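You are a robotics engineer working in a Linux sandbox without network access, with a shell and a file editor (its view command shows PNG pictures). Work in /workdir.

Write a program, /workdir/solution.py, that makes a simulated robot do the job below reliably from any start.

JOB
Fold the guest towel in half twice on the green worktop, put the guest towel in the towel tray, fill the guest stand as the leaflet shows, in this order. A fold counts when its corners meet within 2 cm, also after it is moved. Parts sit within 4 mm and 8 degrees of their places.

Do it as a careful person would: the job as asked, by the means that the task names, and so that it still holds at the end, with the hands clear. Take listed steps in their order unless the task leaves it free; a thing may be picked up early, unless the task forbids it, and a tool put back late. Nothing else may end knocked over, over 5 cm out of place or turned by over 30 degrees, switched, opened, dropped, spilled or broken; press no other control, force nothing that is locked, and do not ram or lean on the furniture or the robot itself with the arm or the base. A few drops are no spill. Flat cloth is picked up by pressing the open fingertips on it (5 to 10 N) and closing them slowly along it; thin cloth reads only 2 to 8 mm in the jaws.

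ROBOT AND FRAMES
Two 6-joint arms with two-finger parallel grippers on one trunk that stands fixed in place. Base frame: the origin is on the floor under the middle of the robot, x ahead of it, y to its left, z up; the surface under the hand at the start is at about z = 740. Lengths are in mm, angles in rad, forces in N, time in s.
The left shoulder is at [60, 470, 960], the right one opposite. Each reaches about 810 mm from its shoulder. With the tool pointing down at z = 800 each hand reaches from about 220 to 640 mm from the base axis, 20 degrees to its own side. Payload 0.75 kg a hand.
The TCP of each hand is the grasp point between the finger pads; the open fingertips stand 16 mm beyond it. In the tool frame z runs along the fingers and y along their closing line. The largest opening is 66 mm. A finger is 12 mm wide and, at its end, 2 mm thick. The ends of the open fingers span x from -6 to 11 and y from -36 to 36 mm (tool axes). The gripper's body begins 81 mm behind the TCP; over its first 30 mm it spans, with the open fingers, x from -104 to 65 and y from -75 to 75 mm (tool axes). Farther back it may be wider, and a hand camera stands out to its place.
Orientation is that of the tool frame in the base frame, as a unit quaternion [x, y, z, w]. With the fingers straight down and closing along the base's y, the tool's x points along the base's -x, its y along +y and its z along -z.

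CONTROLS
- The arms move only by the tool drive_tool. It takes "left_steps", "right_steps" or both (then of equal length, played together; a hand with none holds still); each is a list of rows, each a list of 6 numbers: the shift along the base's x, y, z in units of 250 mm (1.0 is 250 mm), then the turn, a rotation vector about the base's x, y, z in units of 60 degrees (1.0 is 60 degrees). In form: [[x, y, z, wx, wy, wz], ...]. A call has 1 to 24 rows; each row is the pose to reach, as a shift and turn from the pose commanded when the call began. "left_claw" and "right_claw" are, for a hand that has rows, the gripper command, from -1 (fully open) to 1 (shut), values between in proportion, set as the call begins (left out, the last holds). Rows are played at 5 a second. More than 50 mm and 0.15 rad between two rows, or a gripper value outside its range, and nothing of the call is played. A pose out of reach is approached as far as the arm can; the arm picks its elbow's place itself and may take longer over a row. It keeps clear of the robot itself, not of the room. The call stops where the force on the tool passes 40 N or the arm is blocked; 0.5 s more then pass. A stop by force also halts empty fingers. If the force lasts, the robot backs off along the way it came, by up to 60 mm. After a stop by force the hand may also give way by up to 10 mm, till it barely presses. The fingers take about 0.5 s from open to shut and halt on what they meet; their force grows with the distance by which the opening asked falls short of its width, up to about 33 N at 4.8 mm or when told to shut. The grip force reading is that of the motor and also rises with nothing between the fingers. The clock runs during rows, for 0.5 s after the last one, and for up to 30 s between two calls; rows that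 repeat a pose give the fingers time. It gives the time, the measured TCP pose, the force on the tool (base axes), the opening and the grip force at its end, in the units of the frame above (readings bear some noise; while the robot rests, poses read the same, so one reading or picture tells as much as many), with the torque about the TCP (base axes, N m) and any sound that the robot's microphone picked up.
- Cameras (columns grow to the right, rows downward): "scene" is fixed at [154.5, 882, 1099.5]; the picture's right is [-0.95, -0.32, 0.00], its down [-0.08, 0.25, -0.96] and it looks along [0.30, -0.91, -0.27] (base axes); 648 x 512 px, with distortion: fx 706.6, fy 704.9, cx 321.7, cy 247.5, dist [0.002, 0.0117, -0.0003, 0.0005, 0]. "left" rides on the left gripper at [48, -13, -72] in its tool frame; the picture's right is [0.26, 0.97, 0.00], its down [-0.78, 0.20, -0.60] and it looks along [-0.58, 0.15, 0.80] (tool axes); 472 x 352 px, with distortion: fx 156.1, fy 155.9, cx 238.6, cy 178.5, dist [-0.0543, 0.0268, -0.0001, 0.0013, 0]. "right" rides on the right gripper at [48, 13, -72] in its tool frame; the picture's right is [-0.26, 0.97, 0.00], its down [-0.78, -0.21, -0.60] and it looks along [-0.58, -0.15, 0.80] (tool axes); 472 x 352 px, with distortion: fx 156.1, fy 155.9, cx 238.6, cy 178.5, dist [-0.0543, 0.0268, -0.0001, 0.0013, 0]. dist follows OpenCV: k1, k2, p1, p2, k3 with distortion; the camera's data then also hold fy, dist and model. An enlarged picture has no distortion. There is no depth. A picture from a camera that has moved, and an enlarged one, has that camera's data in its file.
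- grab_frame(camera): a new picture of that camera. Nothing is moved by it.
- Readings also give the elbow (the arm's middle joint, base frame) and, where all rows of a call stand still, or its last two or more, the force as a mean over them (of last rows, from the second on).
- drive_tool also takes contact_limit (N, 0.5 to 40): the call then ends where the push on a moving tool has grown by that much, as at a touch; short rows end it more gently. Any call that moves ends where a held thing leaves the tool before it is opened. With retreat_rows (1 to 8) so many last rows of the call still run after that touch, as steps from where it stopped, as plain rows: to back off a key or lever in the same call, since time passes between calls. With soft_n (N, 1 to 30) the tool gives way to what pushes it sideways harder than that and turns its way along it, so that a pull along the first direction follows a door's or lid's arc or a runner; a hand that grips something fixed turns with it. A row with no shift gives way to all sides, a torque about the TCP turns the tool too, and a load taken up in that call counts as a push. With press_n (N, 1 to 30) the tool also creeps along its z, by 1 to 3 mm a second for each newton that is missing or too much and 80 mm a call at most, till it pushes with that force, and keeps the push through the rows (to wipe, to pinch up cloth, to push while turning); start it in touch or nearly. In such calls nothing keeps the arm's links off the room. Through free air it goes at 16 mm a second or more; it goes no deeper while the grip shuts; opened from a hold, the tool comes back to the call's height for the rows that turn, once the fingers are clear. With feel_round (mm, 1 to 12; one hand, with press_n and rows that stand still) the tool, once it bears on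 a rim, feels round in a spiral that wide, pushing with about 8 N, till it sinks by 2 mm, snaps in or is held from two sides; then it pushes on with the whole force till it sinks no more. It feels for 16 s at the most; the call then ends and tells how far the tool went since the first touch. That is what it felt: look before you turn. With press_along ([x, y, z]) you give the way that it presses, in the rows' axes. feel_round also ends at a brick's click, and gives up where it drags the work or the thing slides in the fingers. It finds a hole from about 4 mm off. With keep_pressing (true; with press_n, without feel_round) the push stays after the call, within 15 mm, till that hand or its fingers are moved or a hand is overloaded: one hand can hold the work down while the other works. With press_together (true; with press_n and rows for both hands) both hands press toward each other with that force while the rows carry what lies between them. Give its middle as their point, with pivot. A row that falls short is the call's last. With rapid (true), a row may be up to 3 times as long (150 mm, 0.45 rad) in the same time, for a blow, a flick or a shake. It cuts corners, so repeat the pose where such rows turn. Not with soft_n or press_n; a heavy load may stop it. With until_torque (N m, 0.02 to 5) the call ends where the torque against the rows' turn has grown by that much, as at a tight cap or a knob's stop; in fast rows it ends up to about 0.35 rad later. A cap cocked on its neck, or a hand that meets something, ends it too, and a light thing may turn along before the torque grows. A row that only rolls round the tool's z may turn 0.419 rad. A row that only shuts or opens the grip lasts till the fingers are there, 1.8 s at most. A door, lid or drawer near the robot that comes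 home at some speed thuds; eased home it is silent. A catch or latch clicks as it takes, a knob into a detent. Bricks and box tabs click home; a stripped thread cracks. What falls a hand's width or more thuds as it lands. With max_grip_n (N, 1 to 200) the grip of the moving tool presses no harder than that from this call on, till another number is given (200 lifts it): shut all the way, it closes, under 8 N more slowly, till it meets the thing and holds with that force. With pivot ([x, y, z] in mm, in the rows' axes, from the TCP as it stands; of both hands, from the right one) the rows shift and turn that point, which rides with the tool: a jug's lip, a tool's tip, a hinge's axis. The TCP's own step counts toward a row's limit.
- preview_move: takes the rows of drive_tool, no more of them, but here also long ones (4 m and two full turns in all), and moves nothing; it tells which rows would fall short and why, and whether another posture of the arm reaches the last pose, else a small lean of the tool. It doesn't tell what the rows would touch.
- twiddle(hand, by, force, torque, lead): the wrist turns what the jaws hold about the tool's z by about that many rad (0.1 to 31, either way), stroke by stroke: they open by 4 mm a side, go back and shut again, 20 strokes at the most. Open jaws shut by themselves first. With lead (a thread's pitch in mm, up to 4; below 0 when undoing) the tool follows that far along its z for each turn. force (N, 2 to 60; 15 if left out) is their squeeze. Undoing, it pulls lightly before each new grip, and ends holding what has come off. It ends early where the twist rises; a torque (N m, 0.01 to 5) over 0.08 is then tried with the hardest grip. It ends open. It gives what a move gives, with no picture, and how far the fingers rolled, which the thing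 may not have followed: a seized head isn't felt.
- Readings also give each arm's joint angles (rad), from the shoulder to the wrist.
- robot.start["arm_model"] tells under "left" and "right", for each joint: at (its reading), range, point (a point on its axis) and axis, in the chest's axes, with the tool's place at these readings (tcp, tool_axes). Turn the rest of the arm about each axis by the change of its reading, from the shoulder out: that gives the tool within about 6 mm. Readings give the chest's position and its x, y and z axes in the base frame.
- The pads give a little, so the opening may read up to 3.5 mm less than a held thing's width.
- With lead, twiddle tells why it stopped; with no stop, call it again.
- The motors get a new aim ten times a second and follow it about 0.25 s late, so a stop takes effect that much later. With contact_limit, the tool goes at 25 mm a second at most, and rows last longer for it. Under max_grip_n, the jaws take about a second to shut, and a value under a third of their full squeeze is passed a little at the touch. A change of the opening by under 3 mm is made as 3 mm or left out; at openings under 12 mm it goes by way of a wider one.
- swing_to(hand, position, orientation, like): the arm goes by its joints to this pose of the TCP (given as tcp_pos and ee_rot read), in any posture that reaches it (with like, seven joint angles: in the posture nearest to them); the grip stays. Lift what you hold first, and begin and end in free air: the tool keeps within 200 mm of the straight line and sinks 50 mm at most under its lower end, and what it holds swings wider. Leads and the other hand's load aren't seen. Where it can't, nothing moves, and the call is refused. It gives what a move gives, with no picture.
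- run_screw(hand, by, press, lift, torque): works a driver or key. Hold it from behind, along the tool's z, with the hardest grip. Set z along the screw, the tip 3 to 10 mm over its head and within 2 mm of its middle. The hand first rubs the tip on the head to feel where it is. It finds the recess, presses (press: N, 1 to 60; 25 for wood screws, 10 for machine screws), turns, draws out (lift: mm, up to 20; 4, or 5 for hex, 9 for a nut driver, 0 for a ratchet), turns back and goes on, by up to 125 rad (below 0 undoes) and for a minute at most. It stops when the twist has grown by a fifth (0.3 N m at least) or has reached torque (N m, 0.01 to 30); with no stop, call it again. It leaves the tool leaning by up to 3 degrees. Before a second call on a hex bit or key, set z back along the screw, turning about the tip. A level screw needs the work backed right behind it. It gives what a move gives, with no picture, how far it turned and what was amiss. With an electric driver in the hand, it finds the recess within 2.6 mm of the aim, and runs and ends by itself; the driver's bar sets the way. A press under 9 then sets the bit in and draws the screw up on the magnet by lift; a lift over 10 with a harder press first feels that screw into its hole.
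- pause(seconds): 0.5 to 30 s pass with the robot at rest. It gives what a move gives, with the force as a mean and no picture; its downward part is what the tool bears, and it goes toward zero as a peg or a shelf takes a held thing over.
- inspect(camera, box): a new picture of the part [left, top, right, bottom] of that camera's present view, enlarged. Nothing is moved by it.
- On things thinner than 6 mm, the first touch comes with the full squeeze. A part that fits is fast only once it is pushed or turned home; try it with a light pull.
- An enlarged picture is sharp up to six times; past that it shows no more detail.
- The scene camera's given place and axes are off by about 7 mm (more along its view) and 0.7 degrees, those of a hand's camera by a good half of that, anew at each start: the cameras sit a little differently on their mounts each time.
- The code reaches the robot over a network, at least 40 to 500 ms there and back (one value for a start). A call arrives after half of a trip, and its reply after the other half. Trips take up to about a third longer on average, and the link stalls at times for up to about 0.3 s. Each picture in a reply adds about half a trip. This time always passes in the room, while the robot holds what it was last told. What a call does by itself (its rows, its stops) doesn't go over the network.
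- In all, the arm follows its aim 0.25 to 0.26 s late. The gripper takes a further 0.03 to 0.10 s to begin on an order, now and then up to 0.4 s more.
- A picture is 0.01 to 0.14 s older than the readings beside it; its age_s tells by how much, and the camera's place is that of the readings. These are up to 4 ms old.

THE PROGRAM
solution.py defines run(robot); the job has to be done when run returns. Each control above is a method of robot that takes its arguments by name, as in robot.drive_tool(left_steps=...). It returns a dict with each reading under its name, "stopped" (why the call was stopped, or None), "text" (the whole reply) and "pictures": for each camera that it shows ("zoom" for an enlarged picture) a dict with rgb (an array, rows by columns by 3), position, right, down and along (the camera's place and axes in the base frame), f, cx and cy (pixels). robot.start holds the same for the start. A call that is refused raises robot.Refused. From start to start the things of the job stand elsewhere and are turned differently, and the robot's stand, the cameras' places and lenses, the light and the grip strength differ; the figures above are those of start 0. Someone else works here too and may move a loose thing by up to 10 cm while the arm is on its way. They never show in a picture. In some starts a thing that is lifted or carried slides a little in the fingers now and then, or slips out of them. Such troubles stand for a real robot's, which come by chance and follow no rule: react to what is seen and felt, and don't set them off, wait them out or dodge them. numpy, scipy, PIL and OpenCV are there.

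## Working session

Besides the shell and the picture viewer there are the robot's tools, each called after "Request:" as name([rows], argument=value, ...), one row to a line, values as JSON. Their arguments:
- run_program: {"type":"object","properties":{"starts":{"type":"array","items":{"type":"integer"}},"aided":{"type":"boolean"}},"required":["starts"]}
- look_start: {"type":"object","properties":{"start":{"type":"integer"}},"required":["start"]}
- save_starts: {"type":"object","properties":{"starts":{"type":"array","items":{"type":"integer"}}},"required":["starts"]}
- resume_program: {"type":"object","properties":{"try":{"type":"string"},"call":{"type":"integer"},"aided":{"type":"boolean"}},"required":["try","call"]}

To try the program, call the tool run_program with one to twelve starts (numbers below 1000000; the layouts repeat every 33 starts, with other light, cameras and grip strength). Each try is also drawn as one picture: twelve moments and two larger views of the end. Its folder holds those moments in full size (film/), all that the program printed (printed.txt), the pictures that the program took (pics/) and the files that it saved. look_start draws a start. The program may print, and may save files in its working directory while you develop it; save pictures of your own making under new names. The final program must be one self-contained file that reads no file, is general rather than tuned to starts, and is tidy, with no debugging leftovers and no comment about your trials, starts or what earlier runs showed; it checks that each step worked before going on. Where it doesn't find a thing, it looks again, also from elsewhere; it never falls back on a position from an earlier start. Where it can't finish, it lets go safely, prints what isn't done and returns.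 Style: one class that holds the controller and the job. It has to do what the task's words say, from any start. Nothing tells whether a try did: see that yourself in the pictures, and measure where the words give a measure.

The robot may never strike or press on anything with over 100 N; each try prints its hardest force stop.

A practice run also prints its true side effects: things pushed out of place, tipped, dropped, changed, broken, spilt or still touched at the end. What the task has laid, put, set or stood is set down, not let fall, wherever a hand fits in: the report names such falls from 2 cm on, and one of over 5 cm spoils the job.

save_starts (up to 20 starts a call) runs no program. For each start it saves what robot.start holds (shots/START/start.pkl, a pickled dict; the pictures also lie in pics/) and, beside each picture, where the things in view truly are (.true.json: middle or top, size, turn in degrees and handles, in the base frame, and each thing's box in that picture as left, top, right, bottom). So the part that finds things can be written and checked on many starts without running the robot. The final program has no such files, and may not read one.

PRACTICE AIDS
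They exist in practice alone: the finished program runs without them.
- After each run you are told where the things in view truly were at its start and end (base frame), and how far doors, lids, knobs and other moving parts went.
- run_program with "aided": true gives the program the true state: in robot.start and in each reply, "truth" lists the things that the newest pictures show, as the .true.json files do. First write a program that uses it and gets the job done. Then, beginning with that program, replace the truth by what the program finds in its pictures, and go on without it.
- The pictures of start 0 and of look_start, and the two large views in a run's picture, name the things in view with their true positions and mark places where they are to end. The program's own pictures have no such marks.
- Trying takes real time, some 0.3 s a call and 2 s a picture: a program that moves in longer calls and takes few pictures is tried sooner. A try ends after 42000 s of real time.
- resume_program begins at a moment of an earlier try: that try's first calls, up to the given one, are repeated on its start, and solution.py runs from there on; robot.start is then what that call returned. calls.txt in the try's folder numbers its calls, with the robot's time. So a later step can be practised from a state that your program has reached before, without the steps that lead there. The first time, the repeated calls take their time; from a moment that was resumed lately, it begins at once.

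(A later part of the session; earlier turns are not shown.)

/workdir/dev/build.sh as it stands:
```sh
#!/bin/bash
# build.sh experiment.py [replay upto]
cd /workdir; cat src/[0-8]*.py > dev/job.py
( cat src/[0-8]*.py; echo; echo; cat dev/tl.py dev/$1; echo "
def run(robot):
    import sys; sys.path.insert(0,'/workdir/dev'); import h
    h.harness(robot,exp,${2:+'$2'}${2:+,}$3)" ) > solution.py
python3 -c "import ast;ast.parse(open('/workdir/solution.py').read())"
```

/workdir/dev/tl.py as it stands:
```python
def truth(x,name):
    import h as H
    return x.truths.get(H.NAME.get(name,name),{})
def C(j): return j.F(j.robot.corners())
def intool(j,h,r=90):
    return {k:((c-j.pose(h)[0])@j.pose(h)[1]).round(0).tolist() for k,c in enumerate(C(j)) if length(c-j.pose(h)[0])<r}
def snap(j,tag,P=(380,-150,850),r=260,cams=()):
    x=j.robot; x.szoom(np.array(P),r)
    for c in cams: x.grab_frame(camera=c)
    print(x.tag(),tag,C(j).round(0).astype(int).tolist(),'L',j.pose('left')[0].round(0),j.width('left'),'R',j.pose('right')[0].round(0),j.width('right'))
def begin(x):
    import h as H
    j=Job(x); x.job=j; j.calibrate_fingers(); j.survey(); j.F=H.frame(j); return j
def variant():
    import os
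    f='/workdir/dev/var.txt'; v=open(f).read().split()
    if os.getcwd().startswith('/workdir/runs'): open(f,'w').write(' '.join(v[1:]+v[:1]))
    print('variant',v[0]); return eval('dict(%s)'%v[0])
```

```bash
cd /workdir; cat src/20_vision.py src/30_survey.py
```

```text
    # ------------------------------------------------------------------ pictures

    def picture(self, camera, box=None):
        if box is None:
            return self.develop(camera, self.call("grab_frame", camera=camera)["pictures"][camera])
        return self.develop(camera, self.call("inspect", camera=camera, box=[int(v) for v in box])["pictures"]["zoom"])

    def develop(self, camera, picture):
        """A picture without distortion, its colours named, with what places its camera."""
        focal = np.array([picture["f"], picture.get("fy", picture["f"])])
        view = Bag(camera=camera, focal=focal, centre=np.array([picture["cx"], picture["cy"]]), jitter=np.zeros(6),
                   told_pos=np.array(picture["position"], float), seen=set(),
                   told_rot=turn(rotvec(np.array([picture[axis] for axis in ("right", "down", "along")]))))
        rgb = picture["rgb"].astype(np.float32)
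        if "dist" in picture:
            matrix = np.array([[focal[0], 0, view.centre[0]], [0, focal[1], view.centre[1]], [0, 0, 1]])
            rgb = cv2.undistort(rgb, matrix, np.array(picture["dist"], float))
        light = np.log(cv2.GaussianBlur(rgb, (0, 0), 0.8) + 3)
        tone = np.dstack([light[..., 0] - light[..., 1], light[..., 2] - light[..., 1], light.mean(2)])
        green = self.worktop_green(view, tone)
        view.tone = tone - green
        view.labels = self.name_colours(view.tone)
        red, mid, blue = np.exp(light - np.r_[green[0], 0, green[1]] - green[2]).astype(np.float32).transpose(2, 0, 1)
        view.mix = np.dstack([red - mid, blue - mid, (red + mid + blue) / 3])
        view.lever = np.zeros((6, len(self.estimate)))
        if camera in HANDS:
            view.joints = self.joints(camera)
            view.pivot, view.tool, jac = self.chain(camera, view.joints)
            view.told_pos += view.tool @ self.arms[camera].mount
            view.lever[:, CAMERA_SLOTS[camera]] = self.error_model(view.tool, jac)
        else:
            view.pivot = view.told_pos
            view.lever[:, CAMERA_SLOTS[camera]] = np.eye(6)
        return self.aim(view)

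    def aim(self, view, estimate=None):
        error = view.lever @ (self.estimate if estimate is None else estimate) + view.jitter
        spin = turn(error[3:])
        view.rot, view.pos = view.told_rot @ spin.T, view.pivot + error[:3] + spin @ (view.told_pos - view.pivot)
        return view

    def worktop_green(self, view, tone):
        """The worktop's tone in this picture. At first it is the commonest one in front of the robot."""
        if view.camera not in self.green:
            told = Bag(pos=view.told_pos, rot=view.told_rot, focal=view.focal, centre=view.centre)
            grid = np.stack(np.meshgrid(np.arange(300, 620, 12.0), np.arange(-400, 400, 12.0), TABLE), -1)[:, :, 0]
            tones = sample(tone, project(told, grid)).reshape(-1, 3)
            tones = tones[tones[:, 2] > 3.9]
            self.green[view.camera] = tones[(length(tones[:, None, :2] - tones[:, :2]) < 0.04).sum(1).argmax()]
        tones, green = tone[::3, ::3].reshape(-1, 3), self.green[view.camera]
        for reach in (0.7, 0.5, 0.5):
            alike = (np.abs(tones - green) < (0.05, 0.05, reach)).all(1)
            if alike.mean() > 0.04:
                green = np.median(tones[alike], 0)
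        return green

    @staticmethod
    def name_colours(tone):
        hue = tone[..., :2]
        gaps = []
        for first, last in np.array(list(COLOURS.values()), np.float32):
            along = np.clip((hue - first) @ (last - first) / ((last - first) ** 2).sum(), 0, 1)
            gaps.append(((hue - first - along[..., None] * (last - first)) ** 2).sum(-1))
        labels = np.argmin(gaps, 0).astype(np.uint8)
        limit = np.select([labels == LABEL["pale"], labels == LABEL["green"]], [-0.42, -0.95], -1.5)
        dark = tone[..., 2] < limit
        labels[dark] = LABEL["dark"]
        patches, _ = ndimage.label(cv2.morphologyEx(dark.astype(np.uint8), cv2.MORPH_OPEN, np.ones((4, 4))))
        rim = np.unique(np.r_[patches[1], patches[-2], patches[:, 1], patches[:, -2]])
        labels[grow(np.isin(patches, rim[rim > 0]), 1.5)] = LABEL["hidden"]
        return labels

    @staticmethod
    def from_above(view, z=TABLE):
        """The picture's colour labels on the map, as if all lay at height z."""
        ground = np.c_[view.rot[:, :2] * CELL, view.rot @ (at(MAP_CORNER, z) - view.pos)]
        seen = np.indices(MAP_SHAPE).transpose(1, 2, 0) @ ground[:, :2].T + ground[:, 2]
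        pixels = seen[..., :2] / np.maximum(seen[..., 2:], 1e-3) * view.focal + view.centre
        return sample(view.labels, np.clip(pixels, -9, 9000), outside=LABEL["hidden"])

    def find_mount(self, hand, sightings):
        """Where the hand's camera really sits, from the fingertips' corners at several openings."""
        rays, offsets = [], []
        for view, opening in sightings:
            rot, pos = view.told_rot @ view.tool, (view.told_pos - view.pivot) @ view.tool
            told = Bag(rot=rot, pos=pos, focal=view.focal, centre=view.centre)
            rows, columns = np.nonzero(grow(view.labels == LABEL["hidden"], 3) & (view.tone[..., 2] < -0.75))
            pixels = np.c_[columns, rows]
            for side in (-1, 1):
                corner = np.array([6.0, side * (opening / 2 + 0.3), TIP])
                outward = np.array([-0.6 * side, -0.8])
                near = pixels[length(pixels - project(told, corner)) < 0.11 * view.focal[0]]
                if len(near):
                    pixel = near[np.argmax(near @ outward)] + 0.5 * outward
                    ray = unit(np.r_[(pixel - view.centre) / view.focal, 1.0] @ rot)
                    rays.append(np.eye(3) - np.outer(ray, ray))
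                    offsets.append(rays[-1] @ (corner - pos))
        shift, trust = np.zeros(3), np.ones(len(rays))
        for scale in (4, 2, 1, 0.7, 0.7):
            shift = np.linalg.solve(np.tensordot(trust, rays, 1) + 0.003 * np.eye(3), trust @ offsets)
            trust = 1 / (1 + (length(rays @ shift - offsets) / scale) ** 2) ** 2
        self.arms[hand].mount += shift
        for view, _ in sightings:
            view.told_pos += view.tool @ shift
        return trust.sum() > 0.55 * 2 * len(sightings)

    # ------------------------------------------------------------------ finding things

    def place_of(self, thing, estimate=None):
        x, y, yaw = (self.estimate if estimate is None else estimate)[thing.slots]
        return np.array([x, y, thing.base]), turn(UP * yaw)

    def assume(self, thing, place, doubt):
        self.estimate[thing.slots] = *place.pos[:2], place.yaw
        self.spread[thing.slots], self.spread[:, thing.slots] = 0, 0
        self.spread[thing.slots, thing.slots] = np.square([doubt, doubt, doubt / 40])
        thing.base, thing.known = place.pos[2], True

    def match(self, view, above, thing, guess, yaws):
        """Slides the thing's outline over the map near a guess. Returns its best score and place."""
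        def worth(*values):
            table = np.full(len(LABEL), values[0], np.float32)
            for names, value in zip((thing.trim + thing.blends, thing.colours, ["green"], ["hidden"]), values[1:]):
                table[[LABEL[name] for name in names]] = value
            return table

        best = (-1.0, None)
        for yaw in yaws:
            shadows = [to_cells(on_level(view, project(view, at(guess, thing.base) + piece @ turn(UP * yaw).T), TABLE))
                       for piece in thing.pieces]
            low = np.vstack(shadows).min(0).astype(int) - 6
            size = np.vstack(shadows).max(0).astype(int) + 7 - low
            if size.max() > 260:
                break
            inside = paint(size, [(shadow - low)[:, ::-1] for shadow in shadows])
            around = grow(inside, 5) & ~grow(inside, 1)
            slack = 8 + size.max() // 5
            window = sample(above, (np.indices(size + 2 * slack).T + low - slack)[..., ::-1], outside=LABEL["hidden"]).T
            scores = sum(cv2.matchTemplate(table[window], (mask * share / mask.sum()).astype(np.float32), cv2.TM_CCORR)
                         for table, mask, share in ((worth(-0.3, 0.5, 1, -1, 0), inside, 0.65),
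                                                    (worth(0, -0.1, -1, 1, 0), around, 0.35)))
            cell = np.array(np.unravel_index(scores.argmax(), scores.shape))
            if scores.max() > best[0]:
                shrink = 1 - (thing.base + thing.pieces[-1][-1, 2] / 2 - TABLE) / (view.pos[2] - TABLE)
                best = (scores.max(), np.r_[guess[:2] + (cell - slack) * CELL * shrink, yaw])
        return best

    def spot(self, view, above, thing):
        """The best match of a thing among the patches of its colour."""
        mask = np.isin(above, [LABEL[name] for name in thing.colours]).astype(np.uint8)
        mask = cv2.morphologyEx(mask, cv2.MORPH_OPEN, np.ones((3, 3)))
        count, _, stats, middles = cv2.connectedComponentsWithStats(mask)
        points = np.vstack(thing.pieces)
        width, depth, height = np.ptp(points, axis=0)
        best = (-1.0, None)
        for area, middle in zip(stats[1:, 4] * CELL ** 2, from_cells(middles[1:, ::-1])):
            rise = (thing.base + height / 2 - TABLE) / (view.pos[2] - TABLE)
            slope = length(middle - view.pos[:2]) / (view.pos[2] - TABLE)
            expected = (width * depth + width * height * slope) / (1 - rise) ** 2
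            if rise > 0.7 or slope > 3.5 or not 0.15 < area / expected < 2.5:
                continue
            guess = middle + (view.pos[:2] - middle) * rise
            found = self.match(view, above, thing, guess, np.arange(-np.pi, 0, 0.2) if thing.turns else [0.0])
            if found[0] > 0.3:
                yaws = found[1][2] + np.arange(-0.12, 0.13, 0.04) if thing.turns else [0.0]
                best = max(best, self.match(view, above, thing, found[1], yaws), key=lambda pair: pair[0])
        return best

    def edges(self, view, thing, pos, rot, reach, cover, lenience=0.0):
        """Searches across the thing's outline for its edges in the picture.

        Returns the outline's points in the thing's frame, their normals in the picture, the pixels of their
        edges, which of them are rims of pockets, and the share of the visible outline that was found.
        """
        pieces = thing.pieces
        if thing.seated and thing.seat[0] == "stand":
            pieces = [np.c_[piece[:, :2], np.maximum(piece[:, 2], STAND_TOP - POCKET_FLOOR)] for piece in pieces]
        hulls = [project(view, pos + piece @ rot.T) for piece in pieces]
        points, normals, pocket = [], [], []
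        for i, piece in enumerate(pieces + thing.pockets):
            pixels = project(view, pos + piece @ rot.T)
            order = cv2.convexHull(pixels.astype(np.float32), returnPoints=False)[:, 0]
            order = np.r_[order, order[0]]
            sides = np.diff(pixels[order], axis=0)
            way = np.r_[0, np.cumsum(length(sides) + 1e-9)]
            stops = np.linspace(0, way[-1], int(np.clip(way[-1] / 3, 12, 40 if i else 90)), endpoint=False)
            local = np.stack([np.interp(stops, way, column) for column in piece[order].T], 1)
            outward = unit(sides[np.searchsorted(way, stops, "right") - 1] @ [[0, -1], [1, 0]])
            if i < len(hulls) > 1:
                beside = project(view, pos + local @ rot.T) + outward
                clear = ~sample(paint(view.labels.shape, hulls[:i] + hulls[i + 1:]).astype(np.uint8), beside[None])[0]\
                    .astype(bool)
                local, outward = local[clear], outward[clear]
            points.append(local), normals.append(outward), pocket.append(np.full(len(local), i >= len(hulls)))
        points, normals, pocket = np.vstack(points), np.vstack(normals), np.concatenate(pocket)
        pixels = project(view, pos + points @ rot.T)
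        steps = np.arange(-reach - 3, reach + 3.1, 0.5)
        lines = pixels[:, None] + steps[:, None] * normals[:, None]
        mix, labels = sample(view.mix, lines, True), sample(view.labels, lines, outside=LABEL["hidden"])
        blocked = labels == LABEL["hidden"]
        if cover is not None:
            blocked |= sample(cover.astype(np.uint8), lines) > 0
        own = np.isin(labels, [LABEL[name] for name in thing.colours + thing.trim])
        alike = own | np.isin(labels, [LABEL[name] for name in thing.blends])
        change = (mix[:, 8:-4] - mix[:, 4:-8]) / (mix[..., 2].mean(1) + 0.05)[:, None, None]
        strength = np.where(pocket[:, None], 0.6 * change[..., 2], length(change * [1, 1, 0.35]))
        free = ~(blocked[:, :-12] | blocked[:, 6:-6] | blocked[:, 12:])
        peaks = (strength == ndimage.maximum_filter1d(strength, 3, axis=1)) & alike[:, 1:-11] & free
        peaks[:, [0, -1]] = False
        worth = strength * peaks * np.where(own[:, 11:-1] == pocket[:, None], 1, lenience)
        best = (worth * (1 - 0.5 * (steps[6:-6] / reach) ** 2)).argmax(1).clip(1, len(steps) - 14)
        before, peak, after = (strength[np.arange(len(best)), best + k] for k in (-1, 0, 1))
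        found = worth[np.arange(len(best)), best] > 0.045
        offset = steps[6:-6][best] + 0.25 * (after - before) / np.maximum(2 * peak - before - after, 1e-6)
        return Bag(points=points[found], normals=normals[found], pocket=pocket[found],
                   pixels=(pixels + offset[:, None] * normals)[found],
                   share=found.sum() / max(free[:, len(steps) // 2 - 6].sum(), 1))

    @staticmethod
    def edge_misses(view, edges, pos, rot):
        """How far the edges lie outside the outline in mm, and how that falls as its points shift."""
        points = pos + edges.points @ rot.T
        seen = (points - view.pos) @ view.rot.T
        scale = np.maximum(seen[:, 2], 5.0) / view.focal[0]
        misses = ((edges.pixels - project(view, points)) * edges.normals).sum(1) * scale
        slopes = np.c_[edges.normals, -(edges.normals * seen[:, :2]).sum(1) / np.maximum(seen[:, 2], 5.0)] @ view.rot
        return points, misses, slopes, np.hypot(0.35 * scale, 0.25)

    def study(self, view, search=()):
        """Fits the things' outlines in a picture, and so corrects their places and the camera's."""
        for thing in self.things.values():
            if thing.seated:
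                self.assume(thing, self.seat_of(thing), 1.5)
        above = self.from_above(self.aim(view))
        size = len(self.estimate)
        prior = np.r_[self.estimate, np.zeros(6)]
        spread = np.zeros((size + 6, size + 6))
        spread[:size, :size] = self.spread
        spread[size:, size:] = np.diag(np.square([.3, .3, .3, .001, .001, .001])) * (view.camera in HANDS or 0.01)
        if view.camera in HANDS:
            arm, joints = self.arms[view.camera], CAMERA_SLOTS[view.camera][:6]
            if arm.looked_from is not None:
                spread[joints, joints] += 0.003 ** 2 * min(length(view.joints - arm.looked_from), 1.5)
            arm.looked_from = view.joints
        spotted = self.spot_all(view, above, search)
        for name, place in spotted.items():
            thing = self.things[name]
            if not thing.known:
                prior[thing.slots] = place
                spread[thing.slots], spread[:, thing.slots] = 0, 0
                spread[thing.slots, thing.slots] = 50 ** 2, 50 ** 2, 0.3 ** 2
            elif thing.turns:
                place[2] = prior[thing.slots[2]] + wrap(place[2] - prior[thing.slots[2]], np.pi)
        things = [thing for thing in self.things.values() if thing.name in spotted or thing.known]
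        state, jumps = prior.copy(), {name: 20.0 for name in spotted}
        for stage, reach in enumerate((3.5, 3.0, 2.0, 1.5)):
            places = {thing.name: self.place_of(thing, state) for thing in things}
            if stage == 0:
                places.update({name: (at(p, self.things[name].base), turn(UP * p[2])) for name, p in spotted.items()})
            found = self.all_edges(view, [t for t in things if stage > 1 or t.name in spotted], places, reach)
            for k in range(6 if stage == 0 else 3):
                state, after = self.adjust(view, found, state, prior, spread, jumps, 0 if stage + k < 4 else 1)
        self.estimate, self.spread = state[:size], after[:size, :size]
        for name, edges in found.items():
            if edges.fit > 0.5:
                self.things[name].known = True
                view.seen.add(name)
        view.fitted = found
        return view

    def spot_all(self, view, above, names):
        spotted = {}
        busy = [held.thing.name for held in self.held.values()]
        matches = {name: self.spot(view, above, self.things[name]) for name in names
                   if name not in busy and not self.things[name].seated}
        for name, (score, place) in sorted(matches.items(), key=lambda item: -item[1][0]):
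            thing = self.things[name]
            near = thing.known and place is not None and length(place[:2] - self.estimate[thing.slots[:2]]) < 45
            needed = 0.5 if near else 0.75 if thing.known else 0.66
            if score > needed and all(length(place[:2] - other[:2]) > 22 for other in spotted.values()):
                spotted[name] = place
        return spotted

    def all_edges(self, view, things, places, reach):
        shadows = {name: [project(view, pos + piece @ rot.T) for piece in self.things[name].pieces]
                   for name, (pos, rot) in places.items() if (pos - view.pos) @ view.rot[2] > 60}
        found = {}
        for thing in things:
            if thing.name in shadows:
                pos, rot = places[thing.name]
                cover = paint(view.labels.shape, [shadow for name in shadows for shadow in shadows[name]
                                                  if name not in (thing.name, "stand", "tray")])
                pixel = view.focal[0] / length(pos - view.pos)
                edges = self.edges(view, thing, pos, rot, np.ceil(reach * np.clip(1.6 * pixel, 1, 3)), cover)
                if len(edges.points) >= 8 and edges.share > 0.4:
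                    found[thing.name] = edges
        return found

    def adjust(self, view, found, state, prior, spread, jumps, strict):
        """One Gauss-Newton step. A thing that disagrees with the rest is taken to have been moved."""
        size = len(self.estimate)
        spread, lever = spread.copy(), np.c_[view.lever, np.eye(6)]
        information, pull = np.zeros_like(spread), np.zeros(size + 6)
        for name, edges in found.items():
            thing = self.things[name]
            pos, rot = self.place_of(thing, state)
            points, misses, slopes, noise = self.edge_misses(view, edges, pos, rot)
            rows = -np.c_[slopes, np.cross(points - view.pivot - lever[:3] @ state, slopes)] @ lever
            rows[:, thing.slots] = np.c_[slopes[:, :2], np.cross(points - pos, slopes)[:, 2] * thing.turns]
            swell = np.c_[edges.pocket, ~edges.pocket] * noise[:, None]
            weights = min(1.0, (60 if thing.pockets else 14) / len(misses)) / noise ** 2
            if strict:
                close = 1 / (1 + ((misses - np.median(misses)) / noise / 2) ** 2) ** 2
                edges.fit, edges.misses = edges.share * (close > 0.25).mean(), misses
                weights = weights * close
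            weights = np.diag(weights) - (weights[:, None] * swell) @ np.linalg.solve(
                swell.T @ (weights[:, None] * swell) + np.eye(2) / 2, swell.T * weights)
            information += rows.T @ weights @ rows
            pull += rows.T @ weights @ (misses + rows @ (state - prior))
            spread[thing.slots, thing.slots] += jumps.setdefault(name, 2.0) ** 2 * np.array([1, 1, 4e-4])
        gain = np.linalg.inv(np.eye(size + 6) + information @ spread)
        force = gain @ pull
        for name in found:
            jumps[name] = max(0.3 * jumps[name] ** 2 * length(force[self.things[name].slots] * [1, 1, 0.02]), 0.05)
        state = prior + spread @ force
        view.jitter = state[size:]
        self.aim(view, state[:size])
        after = spread @ gain
        return state, (after + after.T) / 2

    @staticmethod
    def held_pose(held, slip):
        """The part's pose in the tool frame, once it has slipped forward, sideways and up, and turned on the pads."""
        rot = turn([0, held.tilt + slip[3], 0]) @ np.diag([-1.0, 1.0, -1.0]) @ turn(UP * held.yaw)
        pinch = held.pinch + turn([0, held.tilt, 0]) @ (slip[:3] * [-1, 1, -1])
        return pinch - held.thing.pinch[0] * rot[:, 2], rot

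    def fit_held(self, view, held):
        """Finds how the part sits between the fingers, and hides it in the picture."""
        inner = Bag(**{**vars(view), "pos": (view.told_pos - view.pivot) @ view.tool, "rot": view.told_rot @ view.tool})
        fingers = hand_shape(self.width(view.camera))[:FINGER_POINTS].reshape(2, -1, 3)
        cover = paint(view.labels.shape, [project(inner, finger[finger[:, 2] > -40]) for finger in fingers])
        if held.thing.colours == ["dark"]:
            inner.labels = np.where(view.labels == LABEL["hidden"], LABEL["dark"], view.labels).astype(np.uint8)
        doubt, axes = np.array([0.8, 0.7, 2, 0.03, 0.25]), turn([0, held.tilt, 0]) * [-1, 1, -1]
        fits = []
        for slide, swing in box_points((0, -7, 7), (0, -0.2, 0.2, -0.45, 0.45), 0)[:, :2]:
            slip = held.slip + [0, 0, slide, swing, 0]
            for reach in (7, 4, 2):
                edges = self.edges(inner, held.thing, *self.held_pose(held, slip), reach, cover, 0.6)
                for scale in (reach, reach / 2):
                    pos, rot = self.held_pose(held, slip)
                    points, misses, slopes, noise = self.edge_misses(inner, edges, pos, rot)
                    swings = np.cross(points - pos - held.thing.pinch[0] * rot[:, 2], slopes)[:, 1]
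                    rows, misses = np.c_[slopes @ axes, swings, np.ones(len(misses))], misses - slip[4]
                    close = 1 / (1 + (misses / noise / scale) ** 2) ** 2
                    weighted = rows.T * close / noise ** 2 * min(1, 20 / max(len(misses), 1))
                    firmness = 1 / (doubt ** 2 + 0.25 * slip ** 2)
                    slip = slip + np.linalg.solve(weighted @ rows + np.diag(firmness), weighted @ misses - slip * firmness)
            jump = length((slip - held.slip)[:4] * [1, 1, 1, 40])
            fits.append((edges.share * np.sqrt(close).sum() / max(len(close), 12) - 0.005 * jump, slip, edges))
        score, slip, edges = max(fits, key=lambda fit: fit[0])
        held.debug = (slip, len(edges.points), edges.share, score, edges.pixels, inner, cover)
        if score > 0.25:
            held.slip = slip
            held.pos, held.rot = self.held_pose(held, slip)
        outline = [project(inner, held.pos + piece @ held.rot.T) for piece in held.thing.pieces]
        view.labels[grow(paint(view.labels.shape, outline), 2)] = LABEL["hidden"]

    def look(self, hand, search=()):
        view = self.picture(hand)
        if hand in self.held:
            self.fit_held(view, self.held[hand])
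        return self.study(view, search)

    # ------------------------------------------------------------------ looking round

    def calibrate_fingers(self):
        first = [self.develop(camera, picture) for camera, picture in self.robot.start["pictures"].items()]
        for attempt in range(3):
            sightings = {hand: [] for hand in HANDS}
            for opening in (OPEN, 16):
                if abs(self.width("left") - opening) > 3:
                    self.stay(HANDS, 2, grip=opening)
                for hand in HANDS:
                    x, y = next(view.centre for view in first if view.camera == hand)
                    sightings[hand].append((self.picture(hand, (x - 82, y - 68, x + 76, y + 50)), self.width(hand)))
            if all([self.find_mount(hand, sightings[hand]) for hand in HANDS]):
                return
            self.follow({hand: [(self.pose(hand)[0] + [35, 0, 10], None)] for hand in HANDS}, hold=2)

    def look_from(self, left, right):
        self.travel({hand: (np.array(pos, float), tool_axes(*angles)) for hand, (pos, *angles) in zip(HANDS, (left, right))},
                    grip=dict.fromkeys(HANDS, OPEN))
        return [self.look(hand, THINGS) for hand in HANDS]

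    def survey(self):
        """Looks over the worktop from several sides, which also calibrates the arms."""
        self.rest(*HANDS)
        views = [self.look(camera, THINGS) for camera in ("scene", *HANDS)]
        for stations in SURVEY:
            views += self.look_from(*stations)
        for stations in FURTHER_LOOKS:
            if not all(thing.known for thing in self.things.values()):
                views += self.look_from(*stations)
        if not self.things["stand"].known:
            raise Trouble("the stand isn't to be seen")
        self.map_ground(views)

    def map_ground(self, views):
        """Maps the worktop, and the heights of what has no model: the towel and the leaning leaflet."""
        green, orange = np.zeros((2, *MAP_SHAPE), bool)
        for view in views:
            above = self.from_above(self.aim(view))
            near = length(MAP_POINTS - view.pos[:2]) < 2.6 * (view.pos[2] - TABLE)
            green |= ndimage.binary_opening(near & (above == LABEL["green"]), np.ones((5, 5)))
            orange |= near & (above == LABEL["orange"])
        towel = largest(ndimage.binary_opening(orange & ~green, np.ones((7, 7))))
        bare = largest(green | grow(towel | self.footprints(), 6))
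        worktop = paint(MAP_SHAPE, [np.argwhere(bare)[:, ::-1]])
        stand = self.place_of(self.things["stand"])[0]
        behind = (MAP_POINTS[..., 0] > stand[0]) & (np.abs(MAP_POINTS[..., 1] - stand[1]) < 400)
        leaflet = np.maximum.accumulate(ndimage.binary_opening(behind & ~bare, np.ones((12, 25))), axis=0)
        self.ground = Bag(margin=ndimage.distance_transform_edt(np.pad(worktop & ~leaflet, 1))[1:-1, 1:-1] * CELL,
                          towel=towel, green=green,
                          leaflet=ndimage.maximum_filter(np.cumsum(leaflet, 0) * 2 * CELL, (13, 15)).clip(0, 270))

    def footprints(self):
        return paint(MAP_SHAPE, [to_cells(self.place_of(thing)[0] + thing.pieces[0] @ self.place_of(thing)[1].T)[:, ::-1]
                                 for thing in self.things.values() if thing.known])

    def clearance(self, points, skip=()):
        """How far these points are from the things, the leaflet and the towel."""
        cells = tuple(np.moveaxis(np.clip(to_cells(points).astype(int), 0, np.array(MAP_SHAPE) - 1), -1, 0))
        relief = np.maximum(self.ground.leaflet[cells], 0 if "towel" in skip else 55 * self.ground.towel[cells])
        gaps = np.where(relief > 0, 0.5 * (points[..., 2] - TABLE - relief), 999.0)
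        for thing in self.things.values():
            if thing.known and thing.name not in skip:
                pos, rot = self.place_of(thing)
                local = np.abs((points - pos) @ rot)
                if thing.turns:
                    beyond = local - thing.size
                else:
                    beyond = np.stack([length(local[..., :2]), local[..., 2]], -1) - thing.size[1:]
                gaps = np.minimum(gaps, length(np.maximum(beyond, 0)) + np.minimum(beyond.max(-1), 0))
        return gaps

    def hand_clearance(self, pos, rot, opening, skip=()):
        points = pos[..., None, :] + hand_shape(opening) @ np.swapaxes(rot, -1, -2)
        return np.minimum(self.clearance(points, skip).min(-1), points[..., FINGER_POINTS:, 2].min(-1) - TABLE - 4)
```

```bash
cd /workdir; cat src/40_cloth_vision.py src/50_parts.py; cat build.sh
```

```text
    # ------------------------------------------------------------------ seeing the towel

    def towel_outline(self, view, z=CLOTH):
        """The towel's outline at height z, anticlockwise in 2 mm steps, and where it is seen against something else."""
        mask = np.isin(view.labels, [LABEL[name] for name in ("orange", "red", "wood")])
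        for thing in self.things.values():
            if thing.known and set(thing.colours) & {"red", "wood", "yellow"}:
                pos, rot = self.place_of(thing)
                if (pos - view.pos) @ view.rot[2] > 60:
                    mask &= ~grow(paint(mask.shape, [project(view, pos + piece @ rot.T) for piece in thing.pieces]), 2)
        cells = np.indices(MAP_SHAPE).transpose(1, 2, 0)
        seen = (np.dstack([from_cells(cells), np.full(MAP_SHAPE, z)]) - view.pos) @ view.rot.T
        pixels = np.clip(seen[..., :2] / np.maximum(seen[..., 2:], 1e-3) * view.focal + view.centre, -9, 9000)
        labels = sample(view.labels, pixels, outside=LABEL["hidden"])
        cover = sample(cv2.GaussianBlur(mask.astype(np.float32), (0, 0), 0.7), pixels, True)
        patches, count = ndimage.label(cv2.morphologyEx((cover > 0.5).astype(np.uint8), cv2.MORPH_OPEN, np.ones((2, 2))))
        near = length(from_cells(cells) - view.pos[:2]) < 2.2 * (view.pos[2] - z)
        worth = ndimage.sum(near & (labels == LABEL["orange"]), patches, np.arange(count + 1)) * (np.arange(count + 1) > 0)
        if worth.max() * CELL ** 2 < 2500:
            return None
        patch = grow(patches == worth.argmax(), 2)
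        fine = cv2.resize(cover * patch, None, fx=2, fy=2) > 0.5
        contours = cv2.findContours(fine.astype(np.uint8), cv2.RETR_EXTERNAL, cv2.CHAIN_APPROX_NONE)[0]
        points = from_cells(max(contours, key=len)[:, 0, ::-1] / 2 - 0.25)
        points = ndimage.gaussian_filter1d(points, 1.0, axis=0, mode="wrap")
        points = np.vstack([points, points[0]])
        way = np.r_[0, np.cumsum(length(np.diff(points, axis=0)))]
        points = np.stack([np.interp(np.arange(0, way[-1], 2.0), way, column) for column in points.T], 1)
        hidden = grow(labels == LABEL["hidden"], 3.5)
        clear = sample(hidden.astype(np.uint8), to_cells(points)[None, :, ::-1], outside=1)[0] == 0
        return Bag(points=points, clear=clear, mask=(cover > 0.5) & patch, hidden=hidden,
                   shade=sample(view.tone[..., 2].astype(np.float32), pixels, True))

    @staticmethod
    def flat_corners(outline):
        """The outline's right-angled corners, best first. A low `flaw` means straight edges and even shade."""
        points, count = outline.points, len(outline.points)
        ahead, behind = (unit(np.roll(points, -k, 0) - points) for k in (14, -14))
        sharpness = (ahead * behind).sum(1) - 9 * (ahead[:, 0] * behind[:, 1] < ahead[:, 1] * behind[:, 0])
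        corners = []
        for i in np.nonzero((sharpness == ndimage.maximum_filter1d(sharpness, 21, mode="wrap")) & (sharpness > -0.5))[0]:
            lines, bends, runs = [], [], []
            for side in (1, -1):
                index = (i + side * np.arange(3, 60)) % count
                index = index[:np.argmin(np.r_[outline.clear[index], False])]
                if len(index) < 12:
                    break
                near = points[index[:20]]
                way = np.linalg.svd(near - near.mean(0))[2][0]
                way = way * np.sign(way @ (near[-1] - near[0]))
                off = np.abs((points[index] - near.mean(0)) @ [-way[1], way[0]])
                lines.append((near.mean(0), way)), bends.append(np.sqrt(np.mean(off[:20] ** 2)))
                runs.append(6 + 2 * np.argmin(np.r_[off < 2 + 0.1 * np.arange(len(off)), False]))
            if len(lines) < 2:
                continue
            (a, u), (b, v) = lines
            skew = abs(np.arcsin(np.clip(u @ v, -1, 1)))
            if skew > 0.6:
                continue
            tip = a + u * np.linalg.solve(np.c_[u, -v], b - a)[0]
            grid = np.stack(np.meshgrid(np.arange(5, 56, 2.0), np.arange(5, 56, 2.0)), -1).reshape(-1, 2)
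            grid = grid[length(grid) < 62]
            cells = to_cells(tip + grid @ np.array([u, v]))[None, :, ::-1]
            free = sample(outline.hidden.astype(np.uint8), cells)[0] == 0
            shade = sample(cv2.GaussianBlur(outline.shade, (0, 0), 1.0), cells, True)[0][free]
            uneven = np.std(shade) if free.mean() > 0.5 else 0.1
            flaw = skew / 0.12 + max(bends) / 0.8 + uneven / 0.025 + length(tip - points[i]) / 4
            corners.append(Bag(tip=at(tip, TABLE), edges=np.array([at(u, 0), at(v, 0)]), inward=unit(at(u + v, 0)),
                               runs=runs, flaw=flaw, parts=(skew, max(bends), uneven, length(tip - points[i]))))
        return sorted(corners, key=lambda corner: corner.flaw)

    # ------------------------------------------------------------------ planning the parts' moves

    def place_now(self, thing):
        return Bag(pos=self.place_of(thing)[0], yaw=self.estimate[thing.slots[2]], on=None)

    def seat_of(self, thing):
        support = self.things[thing.seat[0]]
        pos, rot = self.place_of(support)
        if support.turns and rot[0, 1] < 0:
            rot = rot @ turn(UP * np.pi)
        return Bag(pos=pos + rot @ thing.seat[1:], yaw=bearing(rot[:, 0]), on=support.name)

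    @staticmethod
    def holding_pose(thing, pos, yaw, tilt):
        rot = tool_axes(yaw, tilt)
        return pos + UP * thing.pinch[0] + (thing.pinch[1] - TIP) * rot[:, 2], rot

    def grips(self, hand, thing, place, side, opening):
        """For each of TILTS, the merit and the yaw of the best way to hold the thing at this place."""
        outward = self.outward(hand, place.pos)
        turns = np.arange(-1.8, 1.81, 0.2)
        if thing.turns:
            turns = wrap(place.yaw + np.pi / 2 * (side + np.array([-1, 1])) - outward)
        poses = [[self.holding_pose(thing, place.pos, outward + yaw, tilt) for yaw in turns] for tilt in TILTS]
        pos, rot = (np.array([[pose[k] for pose in row] for row in poses]) for k in (0, 1))
        able = (np.abs(turns) < 2.2) & self.reaches(hand, pos, rot) & self.reaches(hand, pos + 70 * UP, rot)
        able &= self.wrist_bend(hand, pos, rot) > 0.2
        merit = np.full(able.shape, -np.inf)
        if able.any():
            gap = self.hand_clearance(pos[able], rot[able], opening, (thing.name, place.on))
            merit[able] = np.where(gap > 0, 12 * (1 - np.exp(-np.maximum(gap, 0) / 7)), gap - 20)
        merit -= 1.2 * np.abs(turns) ** 1.5 + 5 * np.abs(TILTS - 0.3)[:, None]
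        return merit.max(1), outward + turns[merit.argmax(1)]

    def plan_move(self, thing, start, goal):
        """The best way for one hand to take the thing from one place to another. A merit under -10 rules it out."""
        best = Bag(merit=-np.inf)
        for hand in HANDS:
            if max(length(place.pos - self.arms[hand].shoulder) for place in (start, goal)) > 760:
                continue
            for side in range(1 + thing.turns):
                width = 2 * thing.size[side]
                taking, yaws = self.grips(hand, thing, start, side, min(width + 20, OPEN))
                leaving, end_yaws = self.grips(hand, thing, goal, side, min(width + 10, OPEN))
                merit = np.minimum(taking, leaving) + 0.1 * (taking + leaving) - 2 * side
                k = merit.argmax()
                if merit[k] > best.merit:
                    best = Bag(merit=merit[k], hand=hand, width=width, tilt=TILTS[k], yaw=yaws[k], end_yaw=end_yaws[k],
                               side=side, start=start, goal=goal)
        return best

    def plan_detour(self, thing, allowed=None):
        """A move to a free spot, if it can be, one from which the thing gets to its seat in one more move."""
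        start, seat = self.place_now(thing), self.seat_of(thing)
        if seat.on != "stand":
            vessel = self.seat_of(self.things[seat.on])
            seat.pos = vessel.pos + thing.seat[1:]
        spots = np.dstack([MAP_POINTS, np.full(MAP_SHAPE, TABLE + 8)])[::8, ::8]
        room = np.minimum(self.clearance(spots, [thing.name]), self.ground.margin[::8, ::8] + 15)
        room = np.minimum(room, ndimage.distance_transform_edt(~self.ground.towel[::8, ::8]) * 8 * CELL) - thing.size[1]
        near = {hand: length(spots[..., :2] - self.arms[hand].shoulder[:2]) for hand in HANDS}
        takers = [hand for hand in HANDS if length((start.pos - self.arms[hand].shoulder)[:2]) < 715]
        usable = (room > 22) & (self.ground.margin[::8, ::8] > 45) & (length(spots - start.pos) > 40)
        usable &= np.any([(near[hand] < 670) & (near[hand] > 210) for hand in takers], 0) & (length(spots[..., :2]) > 250)
        if allowed is not None:
            usable &= allowed(spots, thing)
        cost = (0.5 * np.abs(np.minimum(room, 75) - 42) + 0.01 * length(spots - start.pos) + 40 * (near["left"] > 660)
                + 0.15 * np.maximum(np.minimum(*near.values()) - 580, 0) + 0.6 * np.maximum(40 - room, 0))
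        cost[~usable] = np.inf
        best = Bag(merit=-np.inf, worth=-np.inf)
        for _ in range(14):
            if not np.isfinite(cost.min()) or best.worth > 5 - 0.2 * cost.min():
                break
            index = np.unravel_index(cost.argmin(), cost.shape)
            spot = Bag(pos=at(spots[index], TABLE), yaw=seat.yaw, on=None)
            plan = self.plan_move(thing, start, spot)
            if plan.merit > -10:
                onward = self.plan_move(thing, spot, seat).merit
                plan.worth = min(plan.merit, max(onward, -8 if allowed else -30)) - 0.2 * cost.min()
                best = max(best, plan, key=lambda option: option.worth)
            cost[length(spots - spots[index]) < 45] = np.inf
        return best

    # ------------------------------------------------------------------ moving the parts

    def find_again(self, hand, thing):
        """Looks at the thing from here, and from higher up if it has gone. Returns how far it lay from its place."""
        before = self.place_of(thing)[0]
        if thing.name not in self.look(hand, THINGS).seen:
            thing.known = thing.seated = False
            thing.base = TABLE
            pos, rot = self.pose(hand)
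            self.travel({hand: self.within_reach(hand, at(pos + 40 * unit(at(pos - before, 0)), TABLE + 230), rot)})
            self.look(hand, THINGS)
            raise Trouble(f"the {thing.name} wasn't where it had been")
        return length(self.place_of(thing)[0] - before)

    def pick(self, thing, plan):
        hand, opening = plan.hand, min(plan.width + 20, OPEN)

        def pose(lift):
            place = self.place_now(thing)
            yaw = plan.yaw + thing.turns * wrap(place.yaw - plan.start.yaw, np.pi)
            return self.holding_pose(thing, place.pos + UP * lift, yaw, plan.tilt)

        self.rest(*[other for other in HANDS if other != hand])
        self.travel({hand: pose(TABLE + 115 - thing.base - thing.pinch[0])}, grip={hand: opening}, max_grip_n=PART_GRIP)
        if self.find_again(hand, thing) > 8:
            raise Trouble(f"the {thing.name} has been moved")
        above = thing.size[2] - thing.pinch[0] + thing.pinch[1] + 14
        self.follow({hand: [pose(above)]}, hold=2)
        if self.find_again(hand, thing) > 6:
            raise Trouble(f"the {thing.name} has been moved")
        self.settle({hand: pose(above - 4)}, 2.5, 2)
        self.follow({hand: [pose(4)]}, pace=12, hold=1)
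        self.settle({hand: pose(0)}, 1.0, 3)
        self.stay([hand], 5, grip=0)
        if not -4.5 < self.width(hand) - plan.width < 3:
            raise Trouble(f"the fingers missed the {thing.name}")
        pos, rot = self.pose(hand)
        held = Bag(thing=thing, tilt=np.arctan2(-rot[2, 0], -rot[2, 2]), yaw=np.pi / 2 * (1 - plan.side), slip=np.zeros(5),
                   pinch=(self.place_of(thing)[0] + UP * thing.pinch[0] - pos) @ rot * [1, 0, 1], width=self.width(hand))
        held.pos, held.rot = self.held_pose(held, held.slip)
        self.held[hand] = held
        thing.known = thing.seated = False

    def carrying_pose(self, hand, place, yaw, lift):
        """The tool's pose that holds the part upright over a place, however it sits in the fingers."""
        held = self.held[hand]
        if held.thing.turns:
            yaw += wrap(place.yaw - held.yaw - yaw, np.pi)
        rot = tool_axes(yaw, held.tilt + held.slip[3])
        return place.pos + UP * lift - rot @ held.pos, rot

    def check_hold(self, hand):
        if abs(self.width(hand) - self.held[hand].width) > 8:
            raise Trouble(f"the {self.held[hand].thing.name} slipped out")

    def put(self, thing, plan):
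        hand, seating = plan.hand, plan.goal.on is not None

        def pose(lift):
            return self.carrying_pose(hand, self.seat_of(thing) if seating else plan.goal, plan.end_yaw, lift)

        def lift_now():
            pos, rot = self.pose(hand)
            return (pos + rot @ self.held[hand].pos)[2] - (self.seat_of(thing) if seating else plan.goal).pos[2]

        over = TABLE + 108 - plan.goal.pos[2]
        self.travel({hand: pose(over)}, height=pose(over)[0][2], pace=35)
        self.check_hold(hand)
        view = self.look(hand, THINGS)
        rim = self.things[plan.goal.on].size[2] - thing.seat[3] if seating else 0
        if not seating and self.clearance(plan.goal.pos + 8 * UP) < thing.size[1] + 10:
            raise Trouble("the spot is no longer free")
        beyond = thing.pinch[0]
        for attempt in range(4):
            self.follow({hand: [pose(rim + 14)]}, pace=20, hold=2)
            self.check_hold(hand)
            self.look(hand)
            self.settle({hand: pose(rim + 6)}, 1.5, 2, beyond)
            if seating:
                self.look(hand)
                self.settle({hand: pose(rim + 3)}, 0.6, 4, beyond)
                print("   hover", (lambda p, r: (p + r @ self.held[hand].pos - self.seat_of(thing).pos).round(1))(*self.pose(hand)))
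            self.follow({hand: [self.nudged(hand, *pose(max(rim - 7, 1)), beyond)]}, pace=3, hold=1)
            print("   sunk", (lambda p, r: (p + r @ self.held[hand].pos - pose(0)[0] - pose(0)[1] @ self.held[hand].pos).round(1))(*self.pose(hand)))
            if seating:
                self.look(hand)
            if not seating or lift_now() < rim - 2.5:
                self.stay([hand], 5 if seating else 3, press_n=5 if seating else 2, press_along=[0, 0, -1])
                print("   pressed", lift_now().round(1))
            if not seating or lift_now() < 0.5 * rim:
                break
        else:
            self.follow({hand: [pose(over)]})
            raise Trouble(f"the {thing.name} doesn't go into its place")
        self.release(hand, plan.goal)

    def release(self, hand, place):
        held = self.held.pop(hand)
        thing, (pos, rot) = held.thing, self.pose(hand)
        self.assume(thing, Bag(pos=at(pos + rot @ held.pos, place.pos[2]), yaw=bearing(rot @ held.rot[:, 0])), 2.0)
        thing.seated = place.on is not None
        self.stay([hand], 3, grip=min(held.width + 12, OPEN))
        self.move(hand, pos + UP * 10, at(pos, TABLE + 125), rot=rot, pace=20, hold=2)
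        view = self.look(hand)
        print("   put", thing.name in view.seen, (self.place_of(thing)[0] - place.pos).round(1))

    def transfer(self, thing, plan):
        if plan.merit < -10:
            raise Trouble(f"there is no way to take hold of the {thing.name}")
        self.pick(thing, plan)
        self.put(thing, plan)

    def seat_part(self, thing):
        for _ in range(3):
            plan = self.plan_move(thing, self.place_now(thing), self.seat_of(thing))
            if plan.merit < 1:
                plan = max(plan, self.plan_detour(thing), key=lambda option: getattr(option, "worth", option.merit - 3))
            self.transfer(thing, plan)
            if thing.seated:
                returncat: build.sh: No such file or directory
```

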